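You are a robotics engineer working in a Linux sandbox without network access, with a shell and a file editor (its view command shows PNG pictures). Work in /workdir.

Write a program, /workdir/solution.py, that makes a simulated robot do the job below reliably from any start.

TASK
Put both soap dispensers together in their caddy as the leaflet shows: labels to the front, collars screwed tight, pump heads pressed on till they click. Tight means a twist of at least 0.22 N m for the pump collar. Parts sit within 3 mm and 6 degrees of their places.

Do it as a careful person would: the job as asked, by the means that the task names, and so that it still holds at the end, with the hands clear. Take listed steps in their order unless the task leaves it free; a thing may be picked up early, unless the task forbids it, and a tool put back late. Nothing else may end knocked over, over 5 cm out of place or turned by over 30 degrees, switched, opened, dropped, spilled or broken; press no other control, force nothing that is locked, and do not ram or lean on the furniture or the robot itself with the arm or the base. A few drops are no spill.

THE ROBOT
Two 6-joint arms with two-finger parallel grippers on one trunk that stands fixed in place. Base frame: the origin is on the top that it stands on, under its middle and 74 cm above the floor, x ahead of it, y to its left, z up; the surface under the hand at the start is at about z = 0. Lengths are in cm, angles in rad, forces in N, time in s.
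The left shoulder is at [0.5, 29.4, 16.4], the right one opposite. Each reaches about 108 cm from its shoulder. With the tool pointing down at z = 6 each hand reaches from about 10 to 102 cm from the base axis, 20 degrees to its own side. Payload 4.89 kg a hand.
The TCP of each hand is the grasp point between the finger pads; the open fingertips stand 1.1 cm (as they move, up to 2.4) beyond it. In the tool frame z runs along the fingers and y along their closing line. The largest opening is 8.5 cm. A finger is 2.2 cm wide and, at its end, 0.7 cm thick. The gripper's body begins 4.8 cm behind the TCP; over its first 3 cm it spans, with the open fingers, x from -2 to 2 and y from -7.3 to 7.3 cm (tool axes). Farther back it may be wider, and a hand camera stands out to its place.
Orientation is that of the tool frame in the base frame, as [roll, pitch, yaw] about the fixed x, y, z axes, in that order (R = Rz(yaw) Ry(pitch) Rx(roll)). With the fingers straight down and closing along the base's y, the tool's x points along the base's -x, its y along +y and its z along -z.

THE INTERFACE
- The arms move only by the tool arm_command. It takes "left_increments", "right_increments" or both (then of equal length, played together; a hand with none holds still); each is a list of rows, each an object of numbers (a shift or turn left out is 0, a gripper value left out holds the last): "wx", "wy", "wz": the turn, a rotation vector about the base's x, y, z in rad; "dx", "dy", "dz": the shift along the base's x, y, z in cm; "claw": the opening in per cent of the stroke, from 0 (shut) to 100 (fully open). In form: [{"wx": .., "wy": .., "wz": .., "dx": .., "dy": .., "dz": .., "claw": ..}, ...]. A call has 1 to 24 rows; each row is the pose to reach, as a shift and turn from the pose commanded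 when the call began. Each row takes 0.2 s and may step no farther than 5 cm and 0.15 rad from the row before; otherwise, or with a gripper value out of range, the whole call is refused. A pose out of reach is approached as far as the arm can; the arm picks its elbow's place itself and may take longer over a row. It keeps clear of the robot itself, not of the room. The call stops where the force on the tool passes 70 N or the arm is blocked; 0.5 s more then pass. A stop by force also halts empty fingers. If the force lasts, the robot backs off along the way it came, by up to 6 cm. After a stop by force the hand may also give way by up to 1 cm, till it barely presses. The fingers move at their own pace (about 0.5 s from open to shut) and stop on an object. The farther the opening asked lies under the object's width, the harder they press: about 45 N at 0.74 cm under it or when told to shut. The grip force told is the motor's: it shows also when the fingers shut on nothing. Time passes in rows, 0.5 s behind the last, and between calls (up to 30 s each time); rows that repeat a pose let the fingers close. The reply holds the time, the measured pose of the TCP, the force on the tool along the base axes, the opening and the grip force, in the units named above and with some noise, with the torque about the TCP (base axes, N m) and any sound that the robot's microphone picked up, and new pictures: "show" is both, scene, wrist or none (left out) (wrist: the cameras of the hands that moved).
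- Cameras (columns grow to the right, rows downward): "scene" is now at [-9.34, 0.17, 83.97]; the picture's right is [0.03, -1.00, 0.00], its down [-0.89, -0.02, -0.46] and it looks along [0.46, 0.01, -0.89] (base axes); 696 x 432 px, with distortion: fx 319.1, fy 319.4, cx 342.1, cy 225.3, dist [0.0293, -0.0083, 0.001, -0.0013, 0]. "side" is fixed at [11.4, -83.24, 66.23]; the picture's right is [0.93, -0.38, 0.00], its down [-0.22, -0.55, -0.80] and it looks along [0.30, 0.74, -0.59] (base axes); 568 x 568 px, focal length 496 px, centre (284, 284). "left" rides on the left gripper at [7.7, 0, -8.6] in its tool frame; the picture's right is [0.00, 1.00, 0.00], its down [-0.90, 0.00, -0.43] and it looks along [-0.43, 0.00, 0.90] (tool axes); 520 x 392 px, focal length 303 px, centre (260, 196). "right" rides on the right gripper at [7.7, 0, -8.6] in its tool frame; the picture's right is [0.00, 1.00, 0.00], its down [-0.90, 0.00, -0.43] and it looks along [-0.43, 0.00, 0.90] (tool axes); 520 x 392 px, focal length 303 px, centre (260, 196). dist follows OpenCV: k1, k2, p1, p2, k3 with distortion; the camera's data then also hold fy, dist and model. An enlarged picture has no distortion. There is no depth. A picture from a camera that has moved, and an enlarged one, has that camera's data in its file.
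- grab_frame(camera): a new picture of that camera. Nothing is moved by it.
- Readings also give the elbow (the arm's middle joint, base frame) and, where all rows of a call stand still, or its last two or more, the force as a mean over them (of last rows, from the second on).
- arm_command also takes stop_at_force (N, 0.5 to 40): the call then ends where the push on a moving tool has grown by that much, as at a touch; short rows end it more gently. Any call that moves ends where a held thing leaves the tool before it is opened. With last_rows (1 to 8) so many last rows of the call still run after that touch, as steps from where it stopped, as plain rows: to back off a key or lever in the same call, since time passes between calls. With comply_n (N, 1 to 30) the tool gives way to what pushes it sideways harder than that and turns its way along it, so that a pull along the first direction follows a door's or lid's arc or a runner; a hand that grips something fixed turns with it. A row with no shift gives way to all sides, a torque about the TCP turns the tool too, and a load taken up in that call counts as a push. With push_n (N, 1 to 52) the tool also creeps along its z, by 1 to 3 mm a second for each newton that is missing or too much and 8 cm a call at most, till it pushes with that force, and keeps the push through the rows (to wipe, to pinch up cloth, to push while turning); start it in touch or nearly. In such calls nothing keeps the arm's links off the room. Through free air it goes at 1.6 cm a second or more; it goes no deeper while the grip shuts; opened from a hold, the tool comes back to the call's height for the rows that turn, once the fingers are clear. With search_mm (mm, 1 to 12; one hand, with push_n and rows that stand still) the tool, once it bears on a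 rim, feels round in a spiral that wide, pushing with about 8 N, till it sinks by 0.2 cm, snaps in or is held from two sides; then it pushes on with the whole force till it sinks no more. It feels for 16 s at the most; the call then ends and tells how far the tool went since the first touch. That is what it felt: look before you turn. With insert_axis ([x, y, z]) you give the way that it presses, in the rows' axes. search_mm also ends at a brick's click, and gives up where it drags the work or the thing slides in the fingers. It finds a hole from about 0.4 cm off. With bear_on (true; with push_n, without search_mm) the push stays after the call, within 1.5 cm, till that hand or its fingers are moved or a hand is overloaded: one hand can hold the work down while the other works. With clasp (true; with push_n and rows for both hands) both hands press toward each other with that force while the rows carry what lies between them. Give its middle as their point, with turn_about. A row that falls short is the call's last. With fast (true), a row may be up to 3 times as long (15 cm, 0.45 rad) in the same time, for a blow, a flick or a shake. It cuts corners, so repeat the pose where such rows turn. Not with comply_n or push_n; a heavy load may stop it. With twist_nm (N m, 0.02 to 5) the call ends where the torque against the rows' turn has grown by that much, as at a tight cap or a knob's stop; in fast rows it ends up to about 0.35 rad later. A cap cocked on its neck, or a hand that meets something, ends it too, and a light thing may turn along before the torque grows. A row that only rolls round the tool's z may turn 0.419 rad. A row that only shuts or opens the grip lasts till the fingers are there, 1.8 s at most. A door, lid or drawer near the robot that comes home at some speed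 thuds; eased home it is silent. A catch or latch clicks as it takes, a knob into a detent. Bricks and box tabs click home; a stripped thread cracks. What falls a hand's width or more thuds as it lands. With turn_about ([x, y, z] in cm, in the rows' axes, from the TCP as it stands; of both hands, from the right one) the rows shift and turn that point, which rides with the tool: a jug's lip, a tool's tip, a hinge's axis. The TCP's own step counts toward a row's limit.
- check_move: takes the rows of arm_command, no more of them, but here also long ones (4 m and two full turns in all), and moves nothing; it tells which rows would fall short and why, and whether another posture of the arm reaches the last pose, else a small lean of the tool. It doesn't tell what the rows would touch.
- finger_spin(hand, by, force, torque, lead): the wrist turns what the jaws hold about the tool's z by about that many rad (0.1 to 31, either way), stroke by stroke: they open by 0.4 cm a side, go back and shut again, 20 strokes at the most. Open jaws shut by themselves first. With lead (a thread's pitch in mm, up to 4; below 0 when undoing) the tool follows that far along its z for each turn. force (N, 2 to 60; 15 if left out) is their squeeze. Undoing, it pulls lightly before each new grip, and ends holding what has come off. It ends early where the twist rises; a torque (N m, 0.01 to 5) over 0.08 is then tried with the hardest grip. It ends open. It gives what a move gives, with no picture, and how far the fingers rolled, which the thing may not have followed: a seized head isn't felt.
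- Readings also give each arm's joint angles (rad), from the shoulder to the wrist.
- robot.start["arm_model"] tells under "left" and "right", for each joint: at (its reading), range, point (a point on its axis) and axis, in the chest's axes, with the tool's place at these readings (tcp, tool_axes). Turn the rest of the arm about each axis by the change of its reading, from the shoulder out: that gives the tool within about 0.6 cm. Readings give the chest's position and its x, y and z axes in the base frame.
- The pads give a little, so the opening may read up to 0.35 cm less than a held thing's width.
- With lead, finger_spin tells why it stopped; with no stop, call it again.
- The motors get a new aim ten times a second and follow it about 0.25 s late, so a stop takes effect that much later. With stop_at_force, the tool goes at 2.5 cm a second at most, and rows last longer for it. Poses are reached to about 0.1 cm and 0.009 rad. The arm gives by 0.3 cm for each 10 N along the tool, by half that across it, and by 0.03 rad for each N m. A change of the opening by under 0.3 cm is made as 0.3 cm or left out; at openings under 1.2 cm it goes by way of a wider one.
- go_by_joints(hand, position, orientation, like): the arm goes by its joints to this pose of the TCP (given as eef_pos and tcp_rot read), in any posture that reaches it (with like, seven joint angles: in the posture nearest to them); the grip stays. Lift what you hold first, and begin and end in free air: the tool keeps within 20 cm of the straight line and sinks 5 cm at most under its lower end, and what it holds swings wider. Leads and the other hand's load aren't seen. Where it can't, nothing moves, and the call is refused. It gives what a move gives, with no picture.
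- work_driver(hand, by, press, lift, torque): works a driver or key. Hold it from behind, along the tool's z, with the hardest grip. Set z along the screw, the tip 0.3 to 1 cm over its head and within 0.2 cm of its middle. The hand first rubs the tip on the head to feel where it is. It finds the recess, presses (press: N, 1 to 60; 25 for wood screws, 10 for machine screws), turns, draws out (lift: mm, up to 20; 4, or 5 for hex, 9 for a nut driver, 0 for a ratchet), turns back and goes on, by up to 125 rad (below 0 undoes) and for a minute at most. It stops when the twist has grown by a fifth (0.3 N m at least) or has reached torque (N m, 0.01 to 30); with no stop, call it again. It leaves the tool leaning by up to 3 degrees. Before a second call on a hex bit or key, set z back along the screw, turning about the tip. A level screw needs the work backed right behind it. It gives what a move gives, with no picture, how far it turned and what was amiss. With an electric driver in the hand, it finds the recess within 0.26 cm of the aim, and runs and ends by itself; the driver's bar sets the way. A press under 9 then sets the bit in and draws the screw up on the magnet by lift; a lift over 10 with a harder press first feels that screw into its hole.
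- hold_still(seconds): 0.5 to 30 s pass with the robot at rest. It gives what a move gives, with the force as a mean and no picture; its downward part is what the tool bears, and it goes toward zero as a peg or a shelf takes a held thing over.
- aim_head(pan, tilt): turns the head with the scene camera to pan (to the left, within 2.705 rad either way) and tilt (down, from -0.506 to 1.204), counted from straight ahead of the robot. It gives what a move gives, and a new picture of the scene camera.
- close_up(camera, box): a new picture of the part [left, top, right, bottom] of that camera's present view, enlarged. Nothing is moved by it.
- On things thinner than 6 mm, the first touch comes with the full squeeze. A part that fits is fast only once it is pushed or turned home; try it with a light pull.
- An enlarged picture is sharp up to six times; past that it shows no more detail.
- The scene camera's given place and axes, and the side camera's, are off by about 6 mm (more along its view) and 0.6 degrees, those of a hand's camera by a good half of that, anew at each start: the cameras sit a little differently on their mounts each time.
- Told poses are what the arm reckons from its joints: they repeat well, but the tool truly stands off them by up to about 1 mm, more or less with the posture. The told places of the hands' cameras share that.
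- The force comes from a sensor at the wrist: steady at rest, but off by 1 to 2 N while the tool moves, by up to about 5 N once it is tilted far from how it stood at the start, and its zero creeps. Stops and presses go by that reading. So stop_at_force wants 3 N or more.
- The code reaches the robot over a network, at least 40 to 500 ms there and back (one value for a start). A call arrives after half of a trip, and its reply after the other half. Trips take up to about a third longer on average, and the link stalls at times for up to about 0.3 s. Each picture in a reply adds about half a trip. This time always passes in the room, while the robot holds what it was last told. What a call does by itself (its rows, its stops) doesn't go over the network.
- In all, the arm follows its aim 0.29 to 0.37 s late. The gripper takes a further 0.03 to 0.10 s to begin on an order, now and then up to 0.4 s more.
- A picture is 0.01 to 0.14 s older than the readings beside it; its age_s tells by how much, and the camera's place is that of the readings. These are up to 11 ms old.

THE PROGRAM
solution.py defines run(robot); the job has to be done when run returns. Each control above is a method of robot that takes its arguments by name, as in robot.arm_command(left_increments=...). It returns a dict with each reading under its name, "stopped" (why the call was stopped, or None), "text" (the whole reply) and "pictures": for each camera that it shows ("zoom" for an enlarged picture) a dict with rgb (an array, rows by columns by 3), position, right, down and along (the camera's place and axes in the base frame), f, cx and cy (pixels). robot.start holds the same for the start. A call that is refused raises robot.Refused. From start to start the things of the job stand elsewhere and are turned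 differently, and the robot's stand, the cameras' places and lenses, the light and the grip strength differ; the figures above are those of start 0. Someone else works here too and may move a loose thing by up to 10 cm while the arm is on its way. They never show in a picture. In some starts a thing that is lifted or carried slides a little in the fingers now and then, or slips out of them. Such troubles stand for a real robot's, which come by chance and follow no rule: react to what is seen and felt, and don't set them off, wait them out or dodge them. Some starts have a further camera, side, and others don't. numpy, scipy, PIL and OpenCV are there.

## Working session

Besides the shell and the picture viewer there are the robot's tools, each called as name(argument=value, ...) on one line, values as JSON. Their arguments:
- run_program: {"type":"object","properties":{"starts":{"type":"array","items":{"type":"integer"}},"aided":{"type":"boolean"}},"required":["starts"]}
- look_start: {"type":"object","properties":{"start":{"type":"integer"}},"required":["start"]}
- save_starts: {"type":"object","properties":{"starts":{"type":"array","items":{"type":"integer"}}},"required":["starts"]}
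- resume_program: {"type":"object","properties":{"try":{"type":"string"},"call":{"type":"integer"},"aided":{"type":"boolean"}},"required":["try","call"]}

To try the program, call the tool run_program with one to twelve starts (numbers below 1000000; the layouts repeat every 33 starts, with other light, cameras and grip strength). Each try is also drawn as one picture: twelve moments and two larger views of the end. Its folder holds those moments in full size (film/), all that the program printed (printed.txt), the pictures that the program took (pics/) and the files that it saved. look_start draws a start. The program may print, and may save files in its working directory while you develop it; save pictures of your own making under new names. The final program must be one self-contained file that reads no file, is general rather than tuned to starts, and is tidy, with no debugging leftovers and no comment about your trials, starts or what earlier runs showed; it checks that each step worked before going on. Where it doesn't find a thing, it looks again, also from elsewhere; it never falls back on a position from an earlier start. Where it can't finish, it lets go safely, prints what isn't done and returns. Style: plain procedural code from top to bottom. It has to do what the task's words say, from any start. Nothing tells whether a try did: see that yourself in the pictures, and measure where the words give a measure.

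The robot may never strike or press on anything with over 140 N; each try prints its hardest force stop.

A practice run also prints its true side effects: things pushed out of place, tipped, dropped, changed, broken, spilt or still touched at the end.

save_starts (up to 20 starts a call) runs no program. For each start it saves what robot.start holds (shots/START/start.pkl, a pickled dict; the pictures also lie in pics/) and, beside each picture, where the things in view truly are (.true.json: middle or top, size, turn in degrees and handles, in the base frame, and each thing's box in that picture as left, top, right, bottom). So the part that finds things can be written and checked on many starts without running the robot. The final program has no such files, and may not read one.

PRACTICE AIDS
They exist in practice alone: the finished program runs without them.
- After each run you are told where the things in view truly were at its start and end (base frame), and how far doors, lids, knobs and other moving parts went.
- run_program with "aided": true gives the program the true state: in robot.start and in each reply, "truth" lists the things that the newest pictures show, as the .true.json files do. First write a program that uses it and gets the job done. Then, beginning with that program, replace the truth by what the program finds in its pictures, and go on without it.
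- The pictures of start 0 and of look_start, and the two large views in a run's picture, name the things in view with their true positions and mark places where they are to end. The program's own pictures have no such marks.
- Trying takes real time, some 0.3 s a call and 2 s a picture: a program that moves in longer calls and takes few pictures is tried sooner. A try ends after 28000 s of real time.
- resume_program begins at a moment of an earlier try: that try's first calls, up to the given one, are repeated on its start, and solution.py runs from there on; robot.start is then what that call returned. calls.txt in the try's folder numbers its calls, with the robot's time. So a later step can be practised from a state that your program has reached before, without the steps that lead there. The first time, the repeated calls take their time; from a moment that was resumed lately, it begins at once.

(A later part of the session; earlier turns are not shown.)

```bash
cd /workdir; grep -n "" runs/037_start407/log.txt | sed -n '140,200p' | cut -c1-200; cat runs/037_start407/printed.txt | head -30; tail -5 runs/037_start434/log.txt; cat runs/037_start434/printed.txt | tail; tail -3 runs/037_start442/log.txt;  tail -3 runs/037_start443/log.txt; ls runs/037_start443
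```

```text
140:125 205s L feel<set_down<fetch<install n15 {'stop_at_force': 4} p[44.89 27.14 10.42] tilt30 yaw-60 gap5.41 g33 F[0.1 1.7 2.1] STOP stopped in row 2 (left hand): touch 
141:126 206s L set_gap<let_go<set_down<fetch n1  p[44.82 27.07 10.44] tilt30 yaw-60 gap6.63 g0 F[0.  0.6 0.7]  
142:127 207s L glide<set_down<fetch<install n3  p[46.3  24.46 15.62] tilt30 yaw-60 gap6.63 g0 F[-0.3  1.   0.2]  
143:129 211s L park<travel<overview<survey n13  p[40.01 46.01 41.98] tilt0 yaw0 gap8.53 g0 F[0.1 0.  0.2]  
144:131 213s R travel<overview<survey<next_part n5  p[ 42.95 -41.94  35.18] tilt22 yaw-1 gap8.53 g0 F[0.1 0.3 0.7]  
145:132 R grab_frame look<overview<survey<next_part
146:134 215s R travel<overview<survey<next_part n6  p[ 42.31 -24.9   34.97] tilt26 yaw-2 gap8.53 g0 F[-0.1  0.4  0.6]  
147:135 R grab_frame look<overview<survey<next_part
148:137 217s R travel<overview<survey<next_part n4  p[ 49.12 -17.91  36.23] tilt10 yaw-0 gap8.53 g0 F[ 0.1 -0.3  0.3]  
149:138 R grab_frame look<overview<survey<next_part
150:140 219s R travel<overview<survey<next_part n6  p[33.03 -9.88 35.19] tilt22 yaw-1 gap8.53 g0 F[-0.1  0.8  0.4]  
151:141 R grab_frame look<overview<survey<next_part
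152:143 221s R travel<overview<survey<next_part n4  p[ 24.15 -12.38  34.56] tilt37 yaw-4 gap8.53 g0 F[-0.3  0.3  0.2]  
153:144 R grab_frame look<overview<survey<next_part
154:146 223s R travel<overview<survey<next_part n7  p[25.2  -3.8  37.87] tilt4 yaw0 gap8.53 g0 F[ 0.3 -0.7  0. ]  
155:147 R grab_frame look<overview<survey<next_part
156:149 226s R travel<overview<survey<next_part n6  p[ 26.8  -22.12  37.53] tilt6 yaw0 gap8.53 g0 F[0.5 0.3 0. ]  
157:150 R grab_frame look<overview<survey<next_part
158:152 228s R travel<overview<survey<next_part n8  p[ 50.43 -33.97  36.42] tilt9 yaw-0 gap8.53 g0 F[0.  0.2 0.1]  
159:153 R grab_frame look<overview<survey<next_part
160:155 230s R park<travel<overview<survey n6  p[ 39.93 -45.88  42.01] tilt0 yaw0 gap8.53 g0 F[ 0.8  0.3 -0.3]  
161:157 234s L travel<overview<survey<next_part n12  p[38.5   6.57 34.95] tilt24 yaw-0 gap8.53 g0 F[-0.4  0.4  0.4]  
162:158 L grab_frame look<overview<survey<next_part
163:160 236s L travel<overview<survey<next_part n5  p[30.66 20.67 35.12] tilt32 yaw8 gap8.53 g0 F[-0.2  0.3  0.5]  
164:161 L grab_frame look<overview<survey<next_part
165:163 238s L travel<overview<survey<next_part n6  p[43.52 30.77 35.25] tilt40 yaw14 gap8.53 g0 F[-0.8  0.5  0.5]  
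166:164 L grab_frame look<overview<survey<next_part
167:166 240s L travel<overview<survey<next_part n4  p[47.48 35.35 35.95] tilt27 yaw7 gap8.53 g0 F[-0.2  0.3  0.3]  
168:167 L grab_frame look<overview<survey<next_part
169:169 242s L travel<overview<survey<next_part n5  p[50.05 31.85 36.17] tilt12 yaw-1 gap8.53 g0 F[-0.8  0.   0.3]  
170:170 L grab_frame look<overview<survey<next_part
171:172 244s L travel<overview<survey<next_part n5  p[51.61 46.18 36.44] tilt8 yaw-1 gap8.53 g0 F[-0.3 -0.2  0.4]  
172:173 L grab_frame look<overview<survey<next_part
173:175 246s L travel<overview<survey<next_part n4  p[42.99 48.58 35.1 ] tilt22 yaw0 gap8.53 g0 F[-0.3  0.   0.4]  
174:176 L grab_frame look<overview<survey<next_part
175:178 248s L travel<overview<survey<next_part n4  p[33.19 55.53 34.49] tilt41 yaw3 gap8.53 g0 F[-0.4  0.1  0.8]  
176:179 L grab_frame look<overview<survey<next_part
177:181 252s L travel<overview<survey<next_part n13  p[24.16 11.53 34.48] tilt37 yaw4 gap8.53 g0 F[-0.1  0.8  0.5]  
178:182 L grab_frame look<overview<survey<next_part
179:     pump board 0.48 at[35.07 -4.98 -0.  ] tilt0.0 yaw-179 err[ 0.07  0.02 -0.  ] truetilt0 dyaw0
180:     caddy 0.34 at[32.36 18.25 -0.  ] tilt0.0 yaw-178 err[-0.04  0.05 -0.  ] truetilt0 dyaw0
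181:     bottle board 0.60 at[34.88 44.05 -0.  ] tilt0.0 yaw-180
182:     leaflet 0.49 at[60.77 20.21  0.  ] tilt0.0 yaw170
183:     basket 0.32 at[ 36.99 -35.33  -0.  ] tilt0.0 yaw179 err[-0.01  0.17 -0.05] truetilt0 dyaw-1
184:     green bottle 0.09 at[45.05 27.02  3.73] tilt0.5 yaw-150 err[ 1.22 -2.02  3.68] truetilt0 dyaw0
185:     amber bottle 0.45 at[32.16 22.86  0.8 ] tilt0.0 yaw-178 err[-0.04  0.06 -0.05] truetilt0 dyaw0
186:     insert 0.43 at[42.69 -9.37  1.4 ] tilt0.0 yaw-174 err[0.09 0.03 0.  ] truetilt0 dyaw5
187:     insert 0.40 at[42.51 -0.4   1.4 ] tilt0.0 yaw-179 err[0.11 0.   0.  ] truetilt0 dyaw0
188:     head 0.47 at[35.16 -9.45  1.  ] tilt0.0 yaw-179 err[0.04 0.03 0.  ] truetilt0 dyaw-0
189:     head 0.44 at[35.47  0.64  1.  ] tilt0.0 yaw-112 err[ 0.07  0.11 -0.  ] truetilt0 dyaw-0
190:     collar 0.56 at[ 27.19 -13.08   1.  ] tilt0.0 yaw-4 err[-0.01  0.12 -0.  ] truetilt0 dyaw175
191:     collar 0.45 at[25.57  0.99  1.  ] tilt0.0 yaw-1 err[ 0.07  0.09 -0.  ] truetilt0 dyaw92
192:     seal 0.56 at[21.34 32.88  0.  ] tilt0.0 yaw0 err[-0.06  0.08  0.  ] truetilt0 dyaw126
193:     seal 0.54 at[37.88 62.38  0.  ] tilt0.0 yaw0 err[-0.12  0.08  0.  ] truetilt0 dyaw-77
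194:     sleeve 0.38 at[19.08 17.06  0.  ] tilt0.0 yaw-0 err[-0.02  0.06  0.  ] truetilt0 dyaw-159
195:     sleeve 0.34 at[24.42 19.21  0.  ] tilt0.0 yaw-0 err[0.02 0.11 0.  ] truetilt0 dyaw93
196:    spare sleeve 0.29 at[35.37  0.8   1.  ] tilt0.0 yaw-2 err[ 10.97 -18.3    1.  ] truetilt0 dyaw91
197:    spare sleeve 0.16 at[43.14 26.51  0.  ] tilt0.0 yaw-0 err[18.74  7.41  0.  ] truetilt0 dyaw93
198:    spare seal 0.14 at[18.8 17.   0. ] tilt0.0 yaw-0 err[ -2.6 -15.8   0. ] truetilt0 dyaw126
199:    cpu 109 corr {'left': array([-0.13,  0.09, -0.1 , -0.51, -0.22, -0.05]), 'right': array([-0.53, -0.24, -0.57, -0.07,  0.22,  0.  ])}
200:184 284s L travel<reach_one<inspect<grasp n8  p[48.34 17.72 29.53] tilt35 yaw11 gap8.53 g0 F[-0.1  0.5  0.8]  
197 s: the left arm was held up
200 s: the left arm was held up on its way
    caddy [0.05 0.04] caddy 0.57 at[32.89 13.49 -0.  ] tilt0.0 yaw163 err[-0.01 -0.01 -0.  ] truetilt0 dyaw1
348 R close_up look<sight_seat<put_on<install
    seat True [0.57, 0.63] caddy 0.55 at[32.89 13.49 -0.  ] tilt0.0 yaw163 err[-0.01 -0.01 -0.  ] truetilt0 dyaw1 seal 0.72 at[34.35 17.83 11.5 ] tilt0.0 yaw163 err[-0.05 -0.07 -0.  ] truetilt0 dyaw-101
349 563s R glide<put_on<install n2  p[34.43 17.83 28.12] tilt0 yaw-63 gap0.77 g24 F[ 0.3  0.  -0.7]  
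350 564s R glide<put_on<install n1  p[34.38 17.77 26.06] tilt0 yaw-63 gap0.77 g24 F[ 0.2  0.2 -1.8]  
217 s: the fingers missed the amber bottle
226 s: the amber bottle is not where it was seen
288 L grab_frame look<overview<survey<next_part
290 544s L travel<overview<survey<next_part n13  p[24.03 11.53 34.59] tilt37 yaw3 gap8.51 g0 F[-0.3 -0.1 -1.1]  
291 L grab_frame look<overview<survey<next_part
278 536s R glide<lift<fetch<install n2  p[ 26.53 -17.26   8.65] tilt0 yaw29 gap3.52 g20 F[ 0.1 -0.1 -0.7]  
280 539s R travel<reach_one<put_on<install n10  p[36.73  2.5  25.32] tilt0 yaw47 gap3.52 g20 F[-0.3 -0.5 -0.1]  
281 R close_up look<check_grip<put_on<install
d
k
log.txt
pics
printed.txt
solution.py
st
```

```bash
cd /workdir; cat src/e_moves.py src/f_survey.py
```

```text
# ---------------------------------------------------------------- moving and looking

WIDEST = 8.5
GIVE = 0.03                             # of the arm along the tool, in cm for each newton


class Setback(Exception):
    """A step didn't work."""


def note(reply):
    """Takes in the robot's reply, and notices when the held part is gone."""
    S.reply = reply
    part = S.held
    if part:
        part.clicked |= 'heard: snap' in reply['text']
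        part.pose = tool_pose(part.hand) @ part.grip
        if gap_of(part.hand) < part.gap - 0.25 or reply[part.hand + '_grip_force'] < 2:
            S.held, S.things, S.outdated = None, all_but(part), True
            raise Setback(f'the {part.kind} slipped out of the fingers')


def rows_to(hand, poses, gap):
    """The rows that lead from the present pose through the poses, as an argument for the robot."""
    now, turn, rows = tool_pose(hand), np.zeros(3), []
    for pose in poses:
        short = turn_of(pose @ inverse(now))
        turn = min((short, short - 2 * np.pi * unit(short)), key=lambda way: np.linalg.norm(way - turn))
        rows.append(dict(zip(('dx', 'dy', 'dz', 'wx', 'wy', 'wz'), np.r_[(pose - now)[:3, 3], turn].tolist())))
    if gap is not None:
        rows[0]['claw'] = gap / WIDEST * 100
    return {hand + '_increments': rows}


def play(hand, poses, gap=None, **options):
    """Leads the tool through the poses. False if it was stopped."""
    for first in range(0, len(poses), 20):
        if not is_near(tool_pose(hand), poses[first], 4.95, 0.149):
            return False
        note(S.robot.arm_command(**rows_to(hand, poses[first:first + 20], gap), **options))
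        if S.reply['stopped']:
            return False
    return True


def set_gap(hand, gap):
    play(hand, [tool_pose(hand)], max(gap, 0))


def glide(hand, goal, step=4.4):
    """Goes straight through free air."""
    if not play(hand, straight(tool_pose(hand), goal, step)) or gap_between(tool_pose(hand), goal) > 0.7:
        raise Setback(f'the {hand} arm was held up')


def rise(hand, height):
    glide(hand, frame(height * Z) @ tool_pose(hand), 2.5)


def feel(hand, start, goal, force, step):
    """Goes from the start, where the tool nearly is, toward the goal, till the push has grown by the force."""
    return play(hand, [start, *straight(start, goal, step)], stop_at_force=force)


def bar(hand, pose, width):
    """Rules out the postures within so many rad of the one for that pose."""
    S.arms[hand].barred.append((postures(hand, pose[None])[0][0], width))


def follow(hand, goal, gap, beyond=()):
    """Takes the tool to the goal and the empty fingers to the gap.
    False if there is no clear way there and on to the poses beyond."""
    poses, claw = route(hand, goal, gap, tool_pose(other_hand(hand))), None if is_holding(hand) else gap
    if poses is None:
        return False
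    S.verdict = S.robot.check_move(**rows_to(hand, [*poses[::-(len(poses) // 21 + 1)][::-1], *beyond], claw))['text']
    if 'fall short' in S.verdict:
        return False
    if not play(hand, poses, claw) or gap_between(tool_pose(hand), goal) > 1:
        bar(hand, goal, 0.3 if S.reply['stopped'] else 0.1)
        raise Setback(f'the {hand} arm was held up on its way')
    return True


def parkings(hand):
    """Poses that keep the hand out of the way: aside, or high up with the shoulder turned back.
    The one that it has comes first."""
    side, base = 1 if hand == 'left' else -1, frame((*S.arms[hand].points[0, :2], 0))
    poses = [frame((x, side * y, z)) @ DOWNWARD for x, y, z in ((40, 46, 42), (41, 28, 54))]
    poses += [base @ turned(Z, -side * bearing) @ frame((42, -13 * side, 94)) @ turned(Y, 95)
              for bearing in (30, 50, 68)]
    return sorted(poses, key=lambda pose: gap_between(tool_pose(hand), pose) > 1.5)


def park(hand, poses):
    return any(gap_between(tool_pose(hand), pose) < 1.5 or follow(hand, pose, WIDEST) for pose in poses)


def travel(hand, goal, gap=WIDEST, beyond=()):
    """Takes the tool to the goal, with the other hand parked where it leaves room, or failing that left where it is.
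    False if there is no clear way."""
    other, last, S.verdict = other_hand(hand), np.array([goal, *beyond][-1:]), ''
    joints = postures(hand, last)[0]
    for pose in (*parkings(other), tool_pose(other)):
        leaves_room = room_at(hand, last, joints, gap, [], pose).min() > 0 and route(hand, goal, gap, pose)
        if leaves_room and park(other, [pose]):
            if follow(hand, goal, gap, beyond):
                S.busy = hand
                return True
            if 'fall short' in S.verdict and 'the other arm' not in S.verdict:
                break
    if 'fall short' in S.verdict:
        bar(hand, last[0], 0.1)
    return False


def reach_one(hands, poses, penalties=0, beyond=None):
    """Takes one of the hands to the handiest of the poses, and gives that hand and the pose's index.
    beyond: for each pose, one that the tool is to go on to."""
    costs = np.array([effort(hand, poses, WIDEST, all_but(S.held)) + 0.5 * (hand != S.busy) for hand in hands])
    costs = costs + penalties
    for which, index in zip(*np.unravel_index(np.argsort(costs, None)[:12], costs.shape)):
        onward = [] if beyond is None else [beyond[index]]
        if np.isfinite(costs[which, index]) and travel(hands[which], poses[index], beyond=onward):
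            return hands[which], index
    raise Setback('no clear way was found')


def camera_at(hand, eye, target, down):
    """The tool pose that has the camera at the eye, looking at the target with the picture's down toward that side."""
    along = unit(np.subtract(target, eye))
    right = unit(np.cross(down, along))
    return frame_from_axes(eye, [right, np.cross(along, right), along]) @ inverse(S.mount[hand])


def look(hand, point=None, size=None):
    """A view from the hand's camera: all of it, or so many cm round the point, enlarged."""
    if point is None:
        return make_view(hand, S.robot.grab_frame(camera=hand)['pictures'][hand], gap_of(hand))
    lens = S.robot.start['pictures'][hand]
    whole = np.array(lens['rgb'].shape[1::-1])
    local = apply(inverse(tool_pose(hand) @ S.mount[hand] @ S.correction[hand]), point)
    half = whole / 2 * np.clip(size * lens['f'] / local[2] / whole[1], 0.2, 1)
    centre = (local[:2] / local[2] * lens['f'] + (lens['cx'], lens['cy'])).clip(half, whole - half)
    box = [int(round(bound)) for bound in (*(centre - half), *(centre + half))]
    return make_view(hand, S.robot.close_up(camera=hand, box=box)['pictures']['zoom'], gap_of(hand))


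# ---------------------------------------------------------------- surveying the bench

# Pairs of the camera's place and the point that it looks at.
LOOKOUTS = {'left': [((38, 4), (36, 6)), ((31, 15), (25, 30)), ((45, 24), (34, 44)), ((46, 29), (48, 48)),
                     ((47, 30), (56, 29))],
            'right': [((42, -44), (42, -44)), ((42, -27), (39, -27)), ((46, -20), (56, -20)), ((32, -12), (32, -12))]}
FURTHER_LOOKOUTS = {'left': [((48, 44), (60, 44)), ((42, 46), (42, 48)), ((36, 52), (20, 58)), ((26, 8), (14, 14))],
                    'right': [((26, -14), (14, -16)), ((20, -6), (42, -6)), ((22, -24), (42, -26)),
                              ((47, -36), (58, -36))]}
NEAREST_BOARD = (31, -30, 0)            # the walls are reckoned from the pump board; from here till it is found
STOCK = {'green bottle': 1, 'amber bottle': 1, 'insert': 2, 'head': 2, 'collar': 2, 'seal': 2, 'sleeve': 2}


def is_fitted(thing):
    return any(thing is part for part in fitted_parts())


def loose(*kinds):
    return [thing for thing in of_kind(*kinds) if not is_fitted(thing) and thing is not S.held]


def overview(hand):
    """Wide views of the hand's side of the bench. Further searches take more of them, each time from other places."""
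    views = []
    offset = 4 * min(S.searches, 1) * np.array([np.cos(2.4 * S.searches), np.sin(2.4 * S.searches)])
    for eye, target in LOOKOUTS[hand] + (FURTHER_LOOKOUTS[hand] if S.searches else []):
        pose = camera_at(hand, (*(eye + offset), 46), (*target, 0), X)
        if np.isfinite(effort(hand, pose, WIDEST, all_but(S.held))[0]) and travel(hand, pose):
            views.append(look(hand))
    return views


def fitted_parts():
    return [part for stack in S.stacks.values() for part in stack.values()]


def move_caddy(pose):
    """What is fitted in the caddy moves with it."""
    caddy = of_kind('caddy')[0]
    for part in fitted_parts():
        part.pose = pose @ inverse(caddy.pose) @ part.pose
    caddy.pose = pose


def place_fixture(kind, views):
    """Finds a piece of furniture, or finds it again. True if it shows."""
    known = next(iter(of_kind(kind)), None)
    others, found = all_but(known, *of_kind('unknown')), []
    if known:
        found.append(make_thing(kind, known.pose))
        seen_in = sights(middle_of(known), known.shape.radius + 1.5, views, others)
        fit(found[0], seen_in, LEVEL, 0.2)
        refit(found[0], seen_in, (1.5, 1.5, 0), LEVEL)
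    if not known or found[0].score < 0.25:
        found.append(find_fixture(kind, views, [thing for thing in others if not is_fitted(thing)]))
    best = max(found, key=lambda thing: thing.score)
    if not known and (best.score > 0.2 or kind == 'basket'):
        S.things.append(best)
    elif best.score > 0.2:
        if kind == 'caddy':
            move_caddy(best.pose)
        known.pose = best.pose
    return best.score > 0.2


def calibrate(hand):
    """Measures the hand camera's place on the caddy, seen from above at several wrist angles."""
    for caddy in of_kind('caddy'):
        above, views = frame(caddy.pose[:3, 3]), []
        aside = -9 if hand == 'right' or above[1, 3] > 6 else 9
        for y, z, yaw in ((0, 32, 0), (aside, 26, 0), (0, 22, 0), (0, 22, 90), (0, 22, -90)):
            if travel(hand, above @ frame((0, y, z)) @ turned(Z, yaw) @ DOWNWARD):
                views.append(look(hand, middle_of(caddy), 20))
        others = all_but(caddy, *of_kind('unknown'))
        scores = fit_mount(hand, caddy, sights(middle_of(caddy), 11, views, others)) if len(views) > 3 else [0]
        if min(scores) > max(0.25, 0.7 * max(scores)):
            S.calibrated.add(hand)
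        else:
            S.correction[hand] = np.eye(4)


def admit(part):
    """Takes a find for true. If all of its kind are known or another part lies there, it is kept as a spare."""
    is_vacant = room_among(of_kind(*STOCK), core_of(part)[None], 0)[0] > 0.2
    is_wanted = is_vacant and len(of_kind(part.kind)) < STOCK[part.kind]
    (S.things if is_wanted else S.spares).append(part)


def find_stock(views):
    """Finds the parts that aren't known. Doubtful finds come last, lest they hide others.
    A find counts less where one has proved false."""
    doubtful = []
    for kind, total in STOCK.items():
        count = total - len(of_kind(kind))
        found = [part for part in find_parts(kind, views, count) if part.score >= TRACE] if count else []
        for part in found:
            part.score -= 0.05 * sum(old.kind == kind and gap_between(old.pose, part.pose) < 2 for old in S.refuted)
        for part in sorted(found, key=lambda part: -part.score)[:count + 2]:
            if part.score > SURE:
                admit(part)
            else:
                doubtful.append(part)
    for part in sorted(doubtful, key=lambda part: -part.score):
        admit(part)


def survey():
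    """Looks over the whole bench and finds the furniture and the loose parts anew."""
    S.things = all_but(*[part for part in loose(*STOCK) if not is_aloft(part.shape, part.pose)], *of_kind('unknown'))
    if not of_kind('leaflet') or (len(of_kind(*POCKETS)) < 2 and not S.fruitless):
        S.things.append(make_thing('unknown', np.eye(4)))
    views = overview('right')
    if not of_kind('pump board') and place_fixture('pump board', views):
        of_kind('walls')[0].pose = frame(of_kind('pump board')[0].pose[:3, 3])
    views += overview('left')
    for hand in HANDS:
        if hand not in S.calibrated and place_fixture('caddy', views):
            calibrate(hand)
    for kind in FIXTURES:
        place_fixture(kind, views)
    S.searches += 1
    if not views or len(S.calibrated) < 2 or not of_kind('leaflet') or not of_kind('pump board'):
        S.fruitless = True
        raise Setback('the caddy, the pump board or the leaflet was not seen')
    S.things, S.spares, S.views, S.outdated = all_but(*of_kind('unknown')), [], views, False
    find_stock(views)


def next_part(kind, near):
    """The loose part of that kind to go for: one that lies at the given place, or else the one that was seen best.
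    A doubtful one will do only after a further search."""
    for _ in range(4):
        spares = [thing for thing in S.spares if thing.kind == kind]
        if spares and not loose(kind):
            S.things.append(spares[0])
            S.spares = [thing for thing in S.spares if thing is not spares[0]]
        best = max(loose(kind), default=None,
                   key=lambda part: part.score - 0.2 * len(part.tried) + (gap_between(part.pose, near) < 4))
        if best and not S.outdated and (best.score > LIKELY or S.searches > 1):
            return best
        survey()
        S.fruitless = True
    raise Setback(f'no {kind} was found')
```

```bash
cd /workdir; for r in runs/037_start*; do echo $r $(stat -c '%y' $r/solution.py | cut -c12-19) $(stat -c '%y' $r/log.txt | cut -c12-19) $(grep -c . $r/log.txt) $(grep '=====' $r/log.txt | tail -1); done; for r in runs/036_start*; do echo $r $(stat -c '%y' $r/solution.py | cut -c12-19) $(stat -c '%y' $r/log.txt | cut -c12-19) ; done; dmesg 2>/dev/null | tail -5
```

```text
runs/037_start407 23:54:55 00:40:57 556 ===== park [] call 472 cpu 185 real 2753
runs/037_start429 23:54:32 00:45:59 541 ===== park [] call 468 cpu 168 real 3078
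runs/037_start430 23:54:57 00:38:49 484 ===== park [] call 399 cpu 148 real 2619
runs/037_start431 23:54:33 00:39:46 485 ===== park [] call 405 cpu 150 real 2705
runs/037_start432 23:54:55 00:39:47 468 ===== park [] call 392 cpu 138 real 2681
runs/037_start433 23:54:31 00:39:20 502 ===== park [] call 422 cpu 155 real 2682
runs/037_start434 23:54:07 00:24:34 396 ===== install [('insert', 'amber bottle')] call 329 cpu 168 real 1177
runs/037_start436 23:54:06 00:34:09 470 ===== park [] call 392 cpu 133 real 2397
runs/037_start437 23:54:08 00:47:21 594 ===== park [] call 511 cpu 243 real 3187
runs/037_start439 23:54:56 00:38:05 464 ===== park [] call 391 cpu 135 real 2577
runs/037_start442 23:54:06 00:14:30 316 ===== install [('seal', 'amber bottle')] call 153 cpu 86 real 757
runs/037_start443 23:54:32 00:15:26 319 ===== install [('collar', 'amber bottle')] call 266 cpu 88 real 1155
runs/036_start402 23:12:42 23:40:31
runs/036_start405 23:11:44 23:44:02
runs/036_start407 23:11:43 23:11:54
runs/036_start408 23:12:16 23:39:06
runs/036_start411 23:12:14 23:43:58
runs/036_start412 23:12:41 23:41:33
runs/036_start413 23:11:45 23:41:02
runs/036_start414 23:11:45 23:37:30
runs/036_start421 23:12:39 23:42:25
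runs/036_start422 23:12:18 23:38:54
runs/036_start424 23:12:13 23:42:14
runs/036_start428 23:12:42 23:41:29
```

```bash
cd /workdir; grep -n "" runs/037_start407/log.txt | sed -n '200,250p' | cut -c1-200; cat src/z_dev.py | head -150
```

```text
200:184 284s L travel<reach_one<inspect<grasp n8  p[48.34 17.72 29.53] tilt35 yaw11 gap8.53 g0 F[-0.1  0.5  0.8]  
201:185 L close_up look<inspect<grasp<fetch
202:187 288s L travel<reach_one<inspect<grasp n15  p[53.42 28.35 30.02] tilt25 yaw-95 gap8.53 g0 F[-0.3  0.4  0.3]  
203:188 L close_up look<inspect<grasp<fetch
204:    recognise green bottle 0.46 at[43.75 29.04  0.  ] tilt0.0 yaw30 err[-0.05  0.04 -0.05] truetilt0 dyaw180
205:    label False [ 0.    0.   -1.53 -1.63] green bottle 0.46 at[43.75 29.04  0.  ] tilt0.0 yaw120 err[-0.05  0.04 -0.05] truetilt0 dyaw-90
206:190 294s L travel<reach_one<inspect<grasp n8  p[35.41 30.52 26.31] tilt26 yaw-85 gap8.53 g0 F[0.8 0.1 0.8]  
207:191 L close_up look<inspect<grasp<fetch
208:    recognise green bottle 0.47 at[43.74 29.01  0.  ] tilt0.0 yaw120 err[-0.06  0.01 -0.05] truetilt0 dyaw-90
209:    label True [ 0.   -1.52 -1.62 -1.49] green bottle 0.47 at[43.74 29.01  0.  ] tilt0.0 yaw-150 err[-0.06  0.01 -0.05] truetilt0 dyaw-0
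210:193 297s L travel<hover_over<grasp<fetch n7  p[43.71 29.06 16.62] tilt0 yaw-60 gap7.45 g0 F[-0.1 -0.1  0.6]  
211:    plan 3 left cost-1.4 gap7.4 directTrue nearFalse p[43.74 29.01  7.52] z[ 0. -0. -1.] y[0.87 0.5  0.  ]
212:194 L close_up look<grasp<fetch<install
213:    recognise green bottle 0.49 at[43.72 29.01 -0.  ] tilt0.0 yaw-150 err[-0.08  0.01 -0.05] truetilt0 dyaw0
214:    label True [ 0.   -1.52 -1.64 -3.07] green bottle 0.49 at[43.72 29.01 -0.  ] tilt0.0 yaw-150 err[-0.08  0.01 -0.05] truetilt0 dyaw0
215:196 298s L travel<hover_over<grasp<fetch n2  p[43.78 28.96 16.52] tilt0 yaw-60 gap7.45 g0 F[ 0.1 -0.1 -0.1]  
216:    plan 3 left cost-1.7 gap7.4 directTrue nearTrue p[43.72 29.01  7.51] z[ 0.  0. -1.] y[0.87 0.5  0.  ]
217:197 303s L feel<grasp<fetch<install n20 {'stop_at_force': 8} p[43.73 29.02  7.52] tilt0 yaw-60 gap7.45 g0 F[0.1 0.2 0.6]  
218:198 304s L set_gap<take_hold<grasp<fetch n1  p[43.71 29.03  7.48] tilt0 yaw-60 gap5.41 g33 F[ 0.3 -0.3  0.4]  
219:199 305s L glide<rise<lift<fetch n2  p[43.69 29.01 10.67] tilt0 yaw-60 gap5.41 g33 F[ 0.1  0.3 -1.6]  
220:200 307s L glide<lift<fetch<install n2  p[43.65 29.   14.67] tilt0 yaw-60 gap5.41 g33 F[ 0.  -0.4 -1.6]  
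221:202 310s L travel<reach_one<put_on<install n10  p[34.52 13.77 18.09] tilt0 yaw-88 gap5.41 g33 F[ 0.  -0.4 -1.1]  
222:203 L close_up look<check_grip<put_on<install
223:    grip [-0.    0.01  7.5 ] axis [ 0. -0. -1.] green bottle 0.37 at[34.54 13.71 10.59] tilt0.5 yaw-178 err[ 0.01 -0.05 -0.06] truetilt0 dyaw-0
224:204 L close_up look<sight_caddy<sight_seat<put_on
225:    caddy [-0.09 -0.06] caddy 0.44 at[32.27 18.19 -0.  ] tilt0.0 yaw-178 err[-0.13 -0.01 -0.  ] truetilt0 dyaw0
226:    seat True [0.37, 0.44] caddy 0.34 at[32.27 18.19 -0.  ] tilt0.0 yaw-178 err[-0.13 -0.01 -0.  ] truetilt0 dyaw0
227:205 312s L glide<put_on<install n2  p[32.5  13.64 13.77] tilt0 yaw-88 gap5.41 g33 F[ 0.2 -0.3 -1.1]  
228:206 312s L glide<put_on<install n1  p[32.47 13.5  11.85] tilt0 yaw-87 gap5.41 g33 F[ 0.3  0.  -1. ]  
229:207 317s L feel<put_on<install n20 {'stop_at_force': 5} p[32.49 13.67  8.92] tilt0 yaw-88 gap5.41 g33 F[-0.2  0.  -0.8]  
230:208 319s L feel<put_on<install n6 {'stop_at_force': 5} p[32.5  13.59  8.29] tilt0 yaw-87 gap5.41 g33 F[-0.9  0.4  3. ]  
231:209 L close_up look<sight_caddy<put_on<install
232:    caddy [-0.02  0.02] caddy 0.30 at[32.25 18.21 -0.  ] tilt0.0 yaw-178 err[-0.15  0.01 -0.  ] truetilt0 dyaw0
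233:210 321s L set_gap<let_go<install n1  p[32.5  13.59  8.28] tilt0 yaw-87 gap6.63 g0 F[0.  0.  0.3]  
234:211 322s L glide<rise<install n3  p[32.48 13.61 14.1 ] tilt0 yaw-87 gap6.63 g0 F[-0.2 -0.4 -0.1]  
235:213 326s L travel<reach_one<is_home<install n16  p[24.45 13.24 21.97] tilt0 yaw2 gap8.53 g0 F[0.3 0.1 0. ]  
236:214 L close_up look<is_home<install
237:    label True [3.5 0.  0.  0. ] green bottle 0.42 at[32.4  13.56  0.79] tilt0.0 yaw-178 err[-0.1  -0.04 -0.06] truetilt0 dyaw-1
238:    home True [-0.05 -0.03 -0.  ] green bottle 0.42 at[32.4  13.56  0.79] tilt0.0 yaw-178 err[-0.1  -0.04 -0.06] truetilt0 dyaw-1
239:## 326 s: the bottle is fitted (green bottle)
240:===== install [('seal', 'amber bottle')] call 214 cpu 119 real 834
241:216 332s L park<travel<hover_over<grasp n20  p[35.88  9.69 94.04] tilt85 yaw-29 gap8.53 g0 F[-1.4 -3.1  4. ]  
242:218 337s R travel<hover_over<grasp<fetch n20  p[34.25 24.26 26.24] tilt0 yaw65 gap4.22 g0 F[ 0.3 -0.1  0. ]  
243:219 339s R travel<hover_over<grasp<fetch n7  p[21.35 32.87  8.65] tilt0 yaw75 gap4.22 g0 F[1.  0.  0.6]  
244:    plan 3 right cost2.6 gap4.2 directTrue nearFalse p[21.34 32.88  2.65] z[ 0. -0. -1.] y[-0.97  0.26 -0.  ]
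245:220 R close_up look<grasp<fetch<install
246:    recognise seal 0.64 at[21.44 32.78  0.  ] tilt0.0 yaw0 err[ 0.04 -0.02  0.  ] truetilt0 dyaw126
247:222 342s R travel<hover_over<grasp<fetch n2  p[21.45 32.84  8.64] tilt0 yaw76 gap4.22 g0 F[1.1 0.  0.7]  
248:    plan 3 right cost0.6 gap4.2 directTrue nearTrue p[21.44 32.78  2.65] z[-0. -0. -1.] y[-0.97  0.25  0.  ]
249:223 345s R feel<grasp<fetch<install n13 {'stop_at_force': 8} p[21.5  32.72  2.66] tilt0 yaw75 gap4.22 g0 F[0.5 0.2 0.5]  
250:224 347s R set_gap<take_hold<grasp<fetch n1  p[21.5  32.72  2.68] tilt0 yaw75 gap2.72 g21 F[0.6 0.2 0.7]  


# ================================================================ development only
import sys, os, time, pickle, traceback, builtins, re
np.set_printoptions(precision=2, suppress=True, linewidth=200)
D = SimpleNamespace(n=0, truth={}, shots=0, log=open('log.txt', 'w', buffering=1), t0=time.process_time(), w0=time.time(), fails=0)
RESUME = None
CHECKS_COUNT = True
UNTIL = None
SCENE = None
MAXFAIL, MAXTIME = 4, 1500
NAMES = {'soap caddy': 'caddy', 'hand soap bottle': 'amber bottle', 'dish soap bottle': 'green bottle', 'neck seal': 'seal', 'pump insert': 'insert',
         'pump collar': 'collar', 'stem sleeve': 'sleeve', 'pump head': 'head', 'linen basket': 'basket', 'leaflet': 'leaflet',
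         'bottle board': 'bottle board', 'pump board': 'pump board'}
def log(*a): builtins.print(*a, file=D.log)
def print(*a):
    log('##', *a)
    if 'is fitted' not in str(a) and 'put together' not in str(a):
        builtins.print(*a); D.fails += 1; snapshot('fail')
        if D.fails >= MAXFAIL or S.reply['clock'] > MAXTIME: raise SystemError('given up')
def chain():
    f, out = sys._getframe(2), []
    while f and f.f_code.co_name not in ('persist', '_run'):
        if not f.f_code.co_name.startswith(('<', '_')) and f.f_code.co_name not in ('play', 'follow'): out.append(f.f_code.co_name)
        f = f.f_back
    return '<'.join(out[:4])
class Proxy:
    def __init__(self, robot): self.r, self.start, self.Refused = robot, robot.start, robot.Refused
    def __getattr__(self, name):
        def _call(**k):
            D.n += 1
            try: r = getattr(self.r, name)(**k)
            except self.r.Refused as e:
                log(D.n, 'REFUSED', name, chain(), e); raise
            hand = k.get('hand') or k.get('camera') or ('left' if 'left_increments' in k else 'right')
            opts = {a: b for a, b in k.items() if 'increments' not in a and a not in ('hand', 'camera', 'box')}
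            if r.get('truth') and r.get('pictures'): D.truth = r['truth']
            if name == 'check_move':
                D.n -= not CHECKS_COUNT
                if 'every row' not in r['text']: log(D.n, hand[0].upper(), 'CHECK', chain(), len(k[hand + '_increments']), r['text'][:130])
            elif hand + '_eef_pos' in r:
                T = frame(r[hand + '_eef_pos'], Rotation.from_euler('xyz', r[hand + '_tcp_rot']).as_rotvec())
                extra = [l for l in r['text'].split('\n') if not re.match(r'(clock|left_|right_|chest|head pan|stopped|left joints allow|right joints allow|hardest press|stops so far|$)', l)]
                log(f"{D.n} {r['clock']:.0f}s {hand[0].upper()} {chain()} n{len(k.get(hand + '_increments', []))} {opts or ''} p{T[:3, 3]} tilt{angle_between(T[:3, 2], -Z):.0f} "
                    f"yaw{(yaw_of(T)) % 360 - 180:.0f} gap{r[hand + '_finger_gap']:.2f} g{r[hand + '_grip_force']:.0f} F{np.array(r[hand + '_contact_force']).round(1)}",
                    ('STOP ' + r['stopped'].replace('the force on the tool changed by as much as was asked', 'touch').split('; the commanded')[0]) if r.get('stopped') else '', ' | '.join(extra)[:400])
            else: log(D.n, hand[0].upper(), name, chain())
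            return r
        return _call
def true_of(thing):
    c = [t for t in (D.truth.values() if isinstance(D.truth, dict) else D.truth) if NAMES.get(t['name']) == thing.kind]
    if not c: return ''
    t = min(c, key=lambda t: np.linalg.norm(middle_of(thing) - t['centre']))
    m = apply(thing.pose, (0, 0, thing.shape.middle[2])) if thing.kind == 'head' and 0 else middle_of(thing)
    return f" err{m - t['centre']} truetilt{t.get('tilt') or 0} dyaw{(yaw_of(thing.pose) - t['yaw'] + 90 + 180) % 360 - 180:.0f}"
def told(thing): return f"{thing.kind} {thing.score:.2f} at{thing.pose[:3, 3]} tilt{tilt_of(thing.pose):.1f} yaw{yaw_of(thing.pose):.0f}" + true_of(thing)
def shot(view, things, name):
    im = (255 * (view.rgb / 255.) ** 0.7).astype('u1').copy()
    for t in things:
        e = outline(t.shape, t.pose, eye_pose(view)[:3, 3], planes_in([view.fingers, *all_but(t)]), 200, True)
        for u, v in project(view, apply(t.pose, e.point)):
            if 0 <= u < im.shape[1] - 1 and 0 <= v < im.shape[0] - 1: im[int(round(v)), int(round(u))] = (0, 255, 0)
    os.makedirs('d', exist_ok=True)
    cv2.imwrite(f'd/{D.n:04d}_{name}.jpg', im[::-1, ::-1, ::-1], [cv2.IMWRITE_JPEG_QUALITY, 88])
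def after(name):
    def _deco(post):
        old = globals()[name]
        def _new(*a, **k):
            try:
                out = old(*a, **k)
            except Setback:
                post(None, *a, **k); raise
            post(out, *a, **k)
            return out
        _new.__name__ = name
        globals()[name] = _new
    return _deco
_make_view = make_view
def make_view(hand, picture, gap):
    v = _make_view(hand, picture, gap); v.rgb = picture['rgb']; D.view = v
    os.makedirs('k', exist_ok=True)
    keep = {k: picture[k] for k in ('position', 'right', 'down', 'along', 'f', 'cx', 'cy')}
    pickle.dump(dict(keep, jpg=cv2.imencode('.png', picture['rgb'])[1], hand=hand, gap=gap, truth=D.truth, why=chain(), mount=S.mount, correction=dict(S.correction),
                     things=[(t.kind, t.pose.copy(), t.score, is_fitted(t), t is S.held) for t in S.things]), open(f'k/{D.n:04d}.pkl', 'wb'))
    return v
@after('survey')
def _(out):
    for t in S.things + S.spares:
        if t.shape.point.size: log('   ', 'spare' if any(t is s for s in S.spares) else '', told(t))
    log('    cpu', round(time.process_time() - D.t0), 'corr', {h: np.r_[c[:3, 3], np.degrees(turn_of(c))] for h, c in S.correction.items()})
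    for i, v in enumerate(S.views): shot(v, [t for t in S.things if t.shape.point.size], f'survey{i}')
@after('recognise')
def _(out, part, views): log('    recognise', told(part)); shot(views[-1], [part], 'rec_' + part.kind[:5])
@after('face_label')
def _(out, bottle, views): log('    label', out, label_signs(bottle, views), told(bottle))
@after('check_grip')
def _(out):
    p = S.held
    if p: log('    grip', p.grip[:3, 3], 'axis', p.grip[:3, 2], told(p)); shot(D.view, [p], 'grip_' + p.kind[:5])
@after('sight_seat')
def _(out, hand, step, pocket):
    g = [of_kind('caddy')[0]] + ([S.stacks[pocket][SEATS[step].guide]] if SEATS[step].guide in S.stacks[pocket] else [])
    log('    seat', out, D.scores[-2:], *map(told, g)); shot(D.view, g, 'seat_' + step)
D.scores = []
@after('sight_caddy')
def _(out, hand):
    if out: log('    caddy', (out.pose - of_kind('caddy')[0].pose)[:2, 3], told(out))
@after('refit')
def _(out, *a, **k): D.scores.append(round(float(out), 2))
@after('is_home')
def _(out, part, step, pocket): log('    home', out, (part.pose - seat_of(step, pocket))[:3, 3], told(part)); shot(D.view, [part], 'home_' + step)
@after('fit_mount')
def _(out, hand, *a): log('    mount', hand, np.round(out, 2))
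@after('hover_over')
def _(out, part, seat, choices, loyalty):
    if out: log('    plan', len(choices), f'{out.hand} cost{out.cost:.1f} gap{out.gap:.1f} direct{out.direct} near{out.at_hand} p{out.tool[:3, 3]} z{out.tool[:3, 2]} y{out.tool[:3, 1]}')
def snapshot(folder):
    os.makedirs(folder, exist_ok=True)
    pickle.dump({k: v for k, v in vars(S).items() if k not in ('robot', 'views', 'reply')} | {'start': dict(S.robot.start), 'last': dict(S.reply)}, open(f'{folder}/{D.n:04d}.pkl', 'wb'))
_persist = persist
def persist(action, *a):
    if RESUME and action is survey and not D.__dict__.get('skipped'):
        D.skipped = True; return True
    D.begun, D.fails = True, 0
    if action is install and open_jobs()[0][0] == UNTIL: raise SystemError('enough')
    log('=====', action.__name__, open_jobs()[:1], 'call', D.n, 'cpu', round(time.process_time() - D.t0), 'real', round(time.time() - D.w0))
    snapshot('st')
    return _persist(action, *a)
_run, _begin = run, begin
def begin(robot):
    if not RESUME: return _begin(robot)
    saved = pickle.load(open(RESUME, 'rb')); now = robot.start if 'left_eef_pos' in robot.start else saved['last']; saved.pop('last', 0); robot.start = saved.pop('start')
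    vars(S).update(saved); S.robot, S.reply, S.views = robot, now, []
    D.n = int(os.path.basename(RESUME)[:4])
    for t in S.things + S.spares: t.shape = SHAPES[t.kind]
def run(robot):
    try: (globals()[SCENE] if SCENE else _run)(Proxy(robot))
    except SystemError: log('GIVEN UP')
    except Exception: log(traceback.format_exc()); builtins.print(traceback.format_exc()[-200:])
    log('cpu', round(time.process_time() - D.t0))

def truth_list(): return list(D.truth.values() if isinstance(D.truth, dict) else D.truth)
def drop(robot):
    global seat_of, MAXFAIL
    begin(robot); MAXFAIL = 99
    seat_of = lambda step, pocket: of_kind('caddy')[0].pose @ frame((0, POCKETS[pocket], SEATS[step].height))
    rng = np.random.default_rng(int(abs(robot.start['pictures']['left']['rgb'].astype(int).sum()) % 99991))
    if not persist(survey): return
    S.stacks['amber bottle'] = {'x%d' % i: b for i, b in enumerate(of_kind(*POCKETS))}
    kinds = ['head', 'head', 'sleeve', 'collar', 'seal', 'insert']
```

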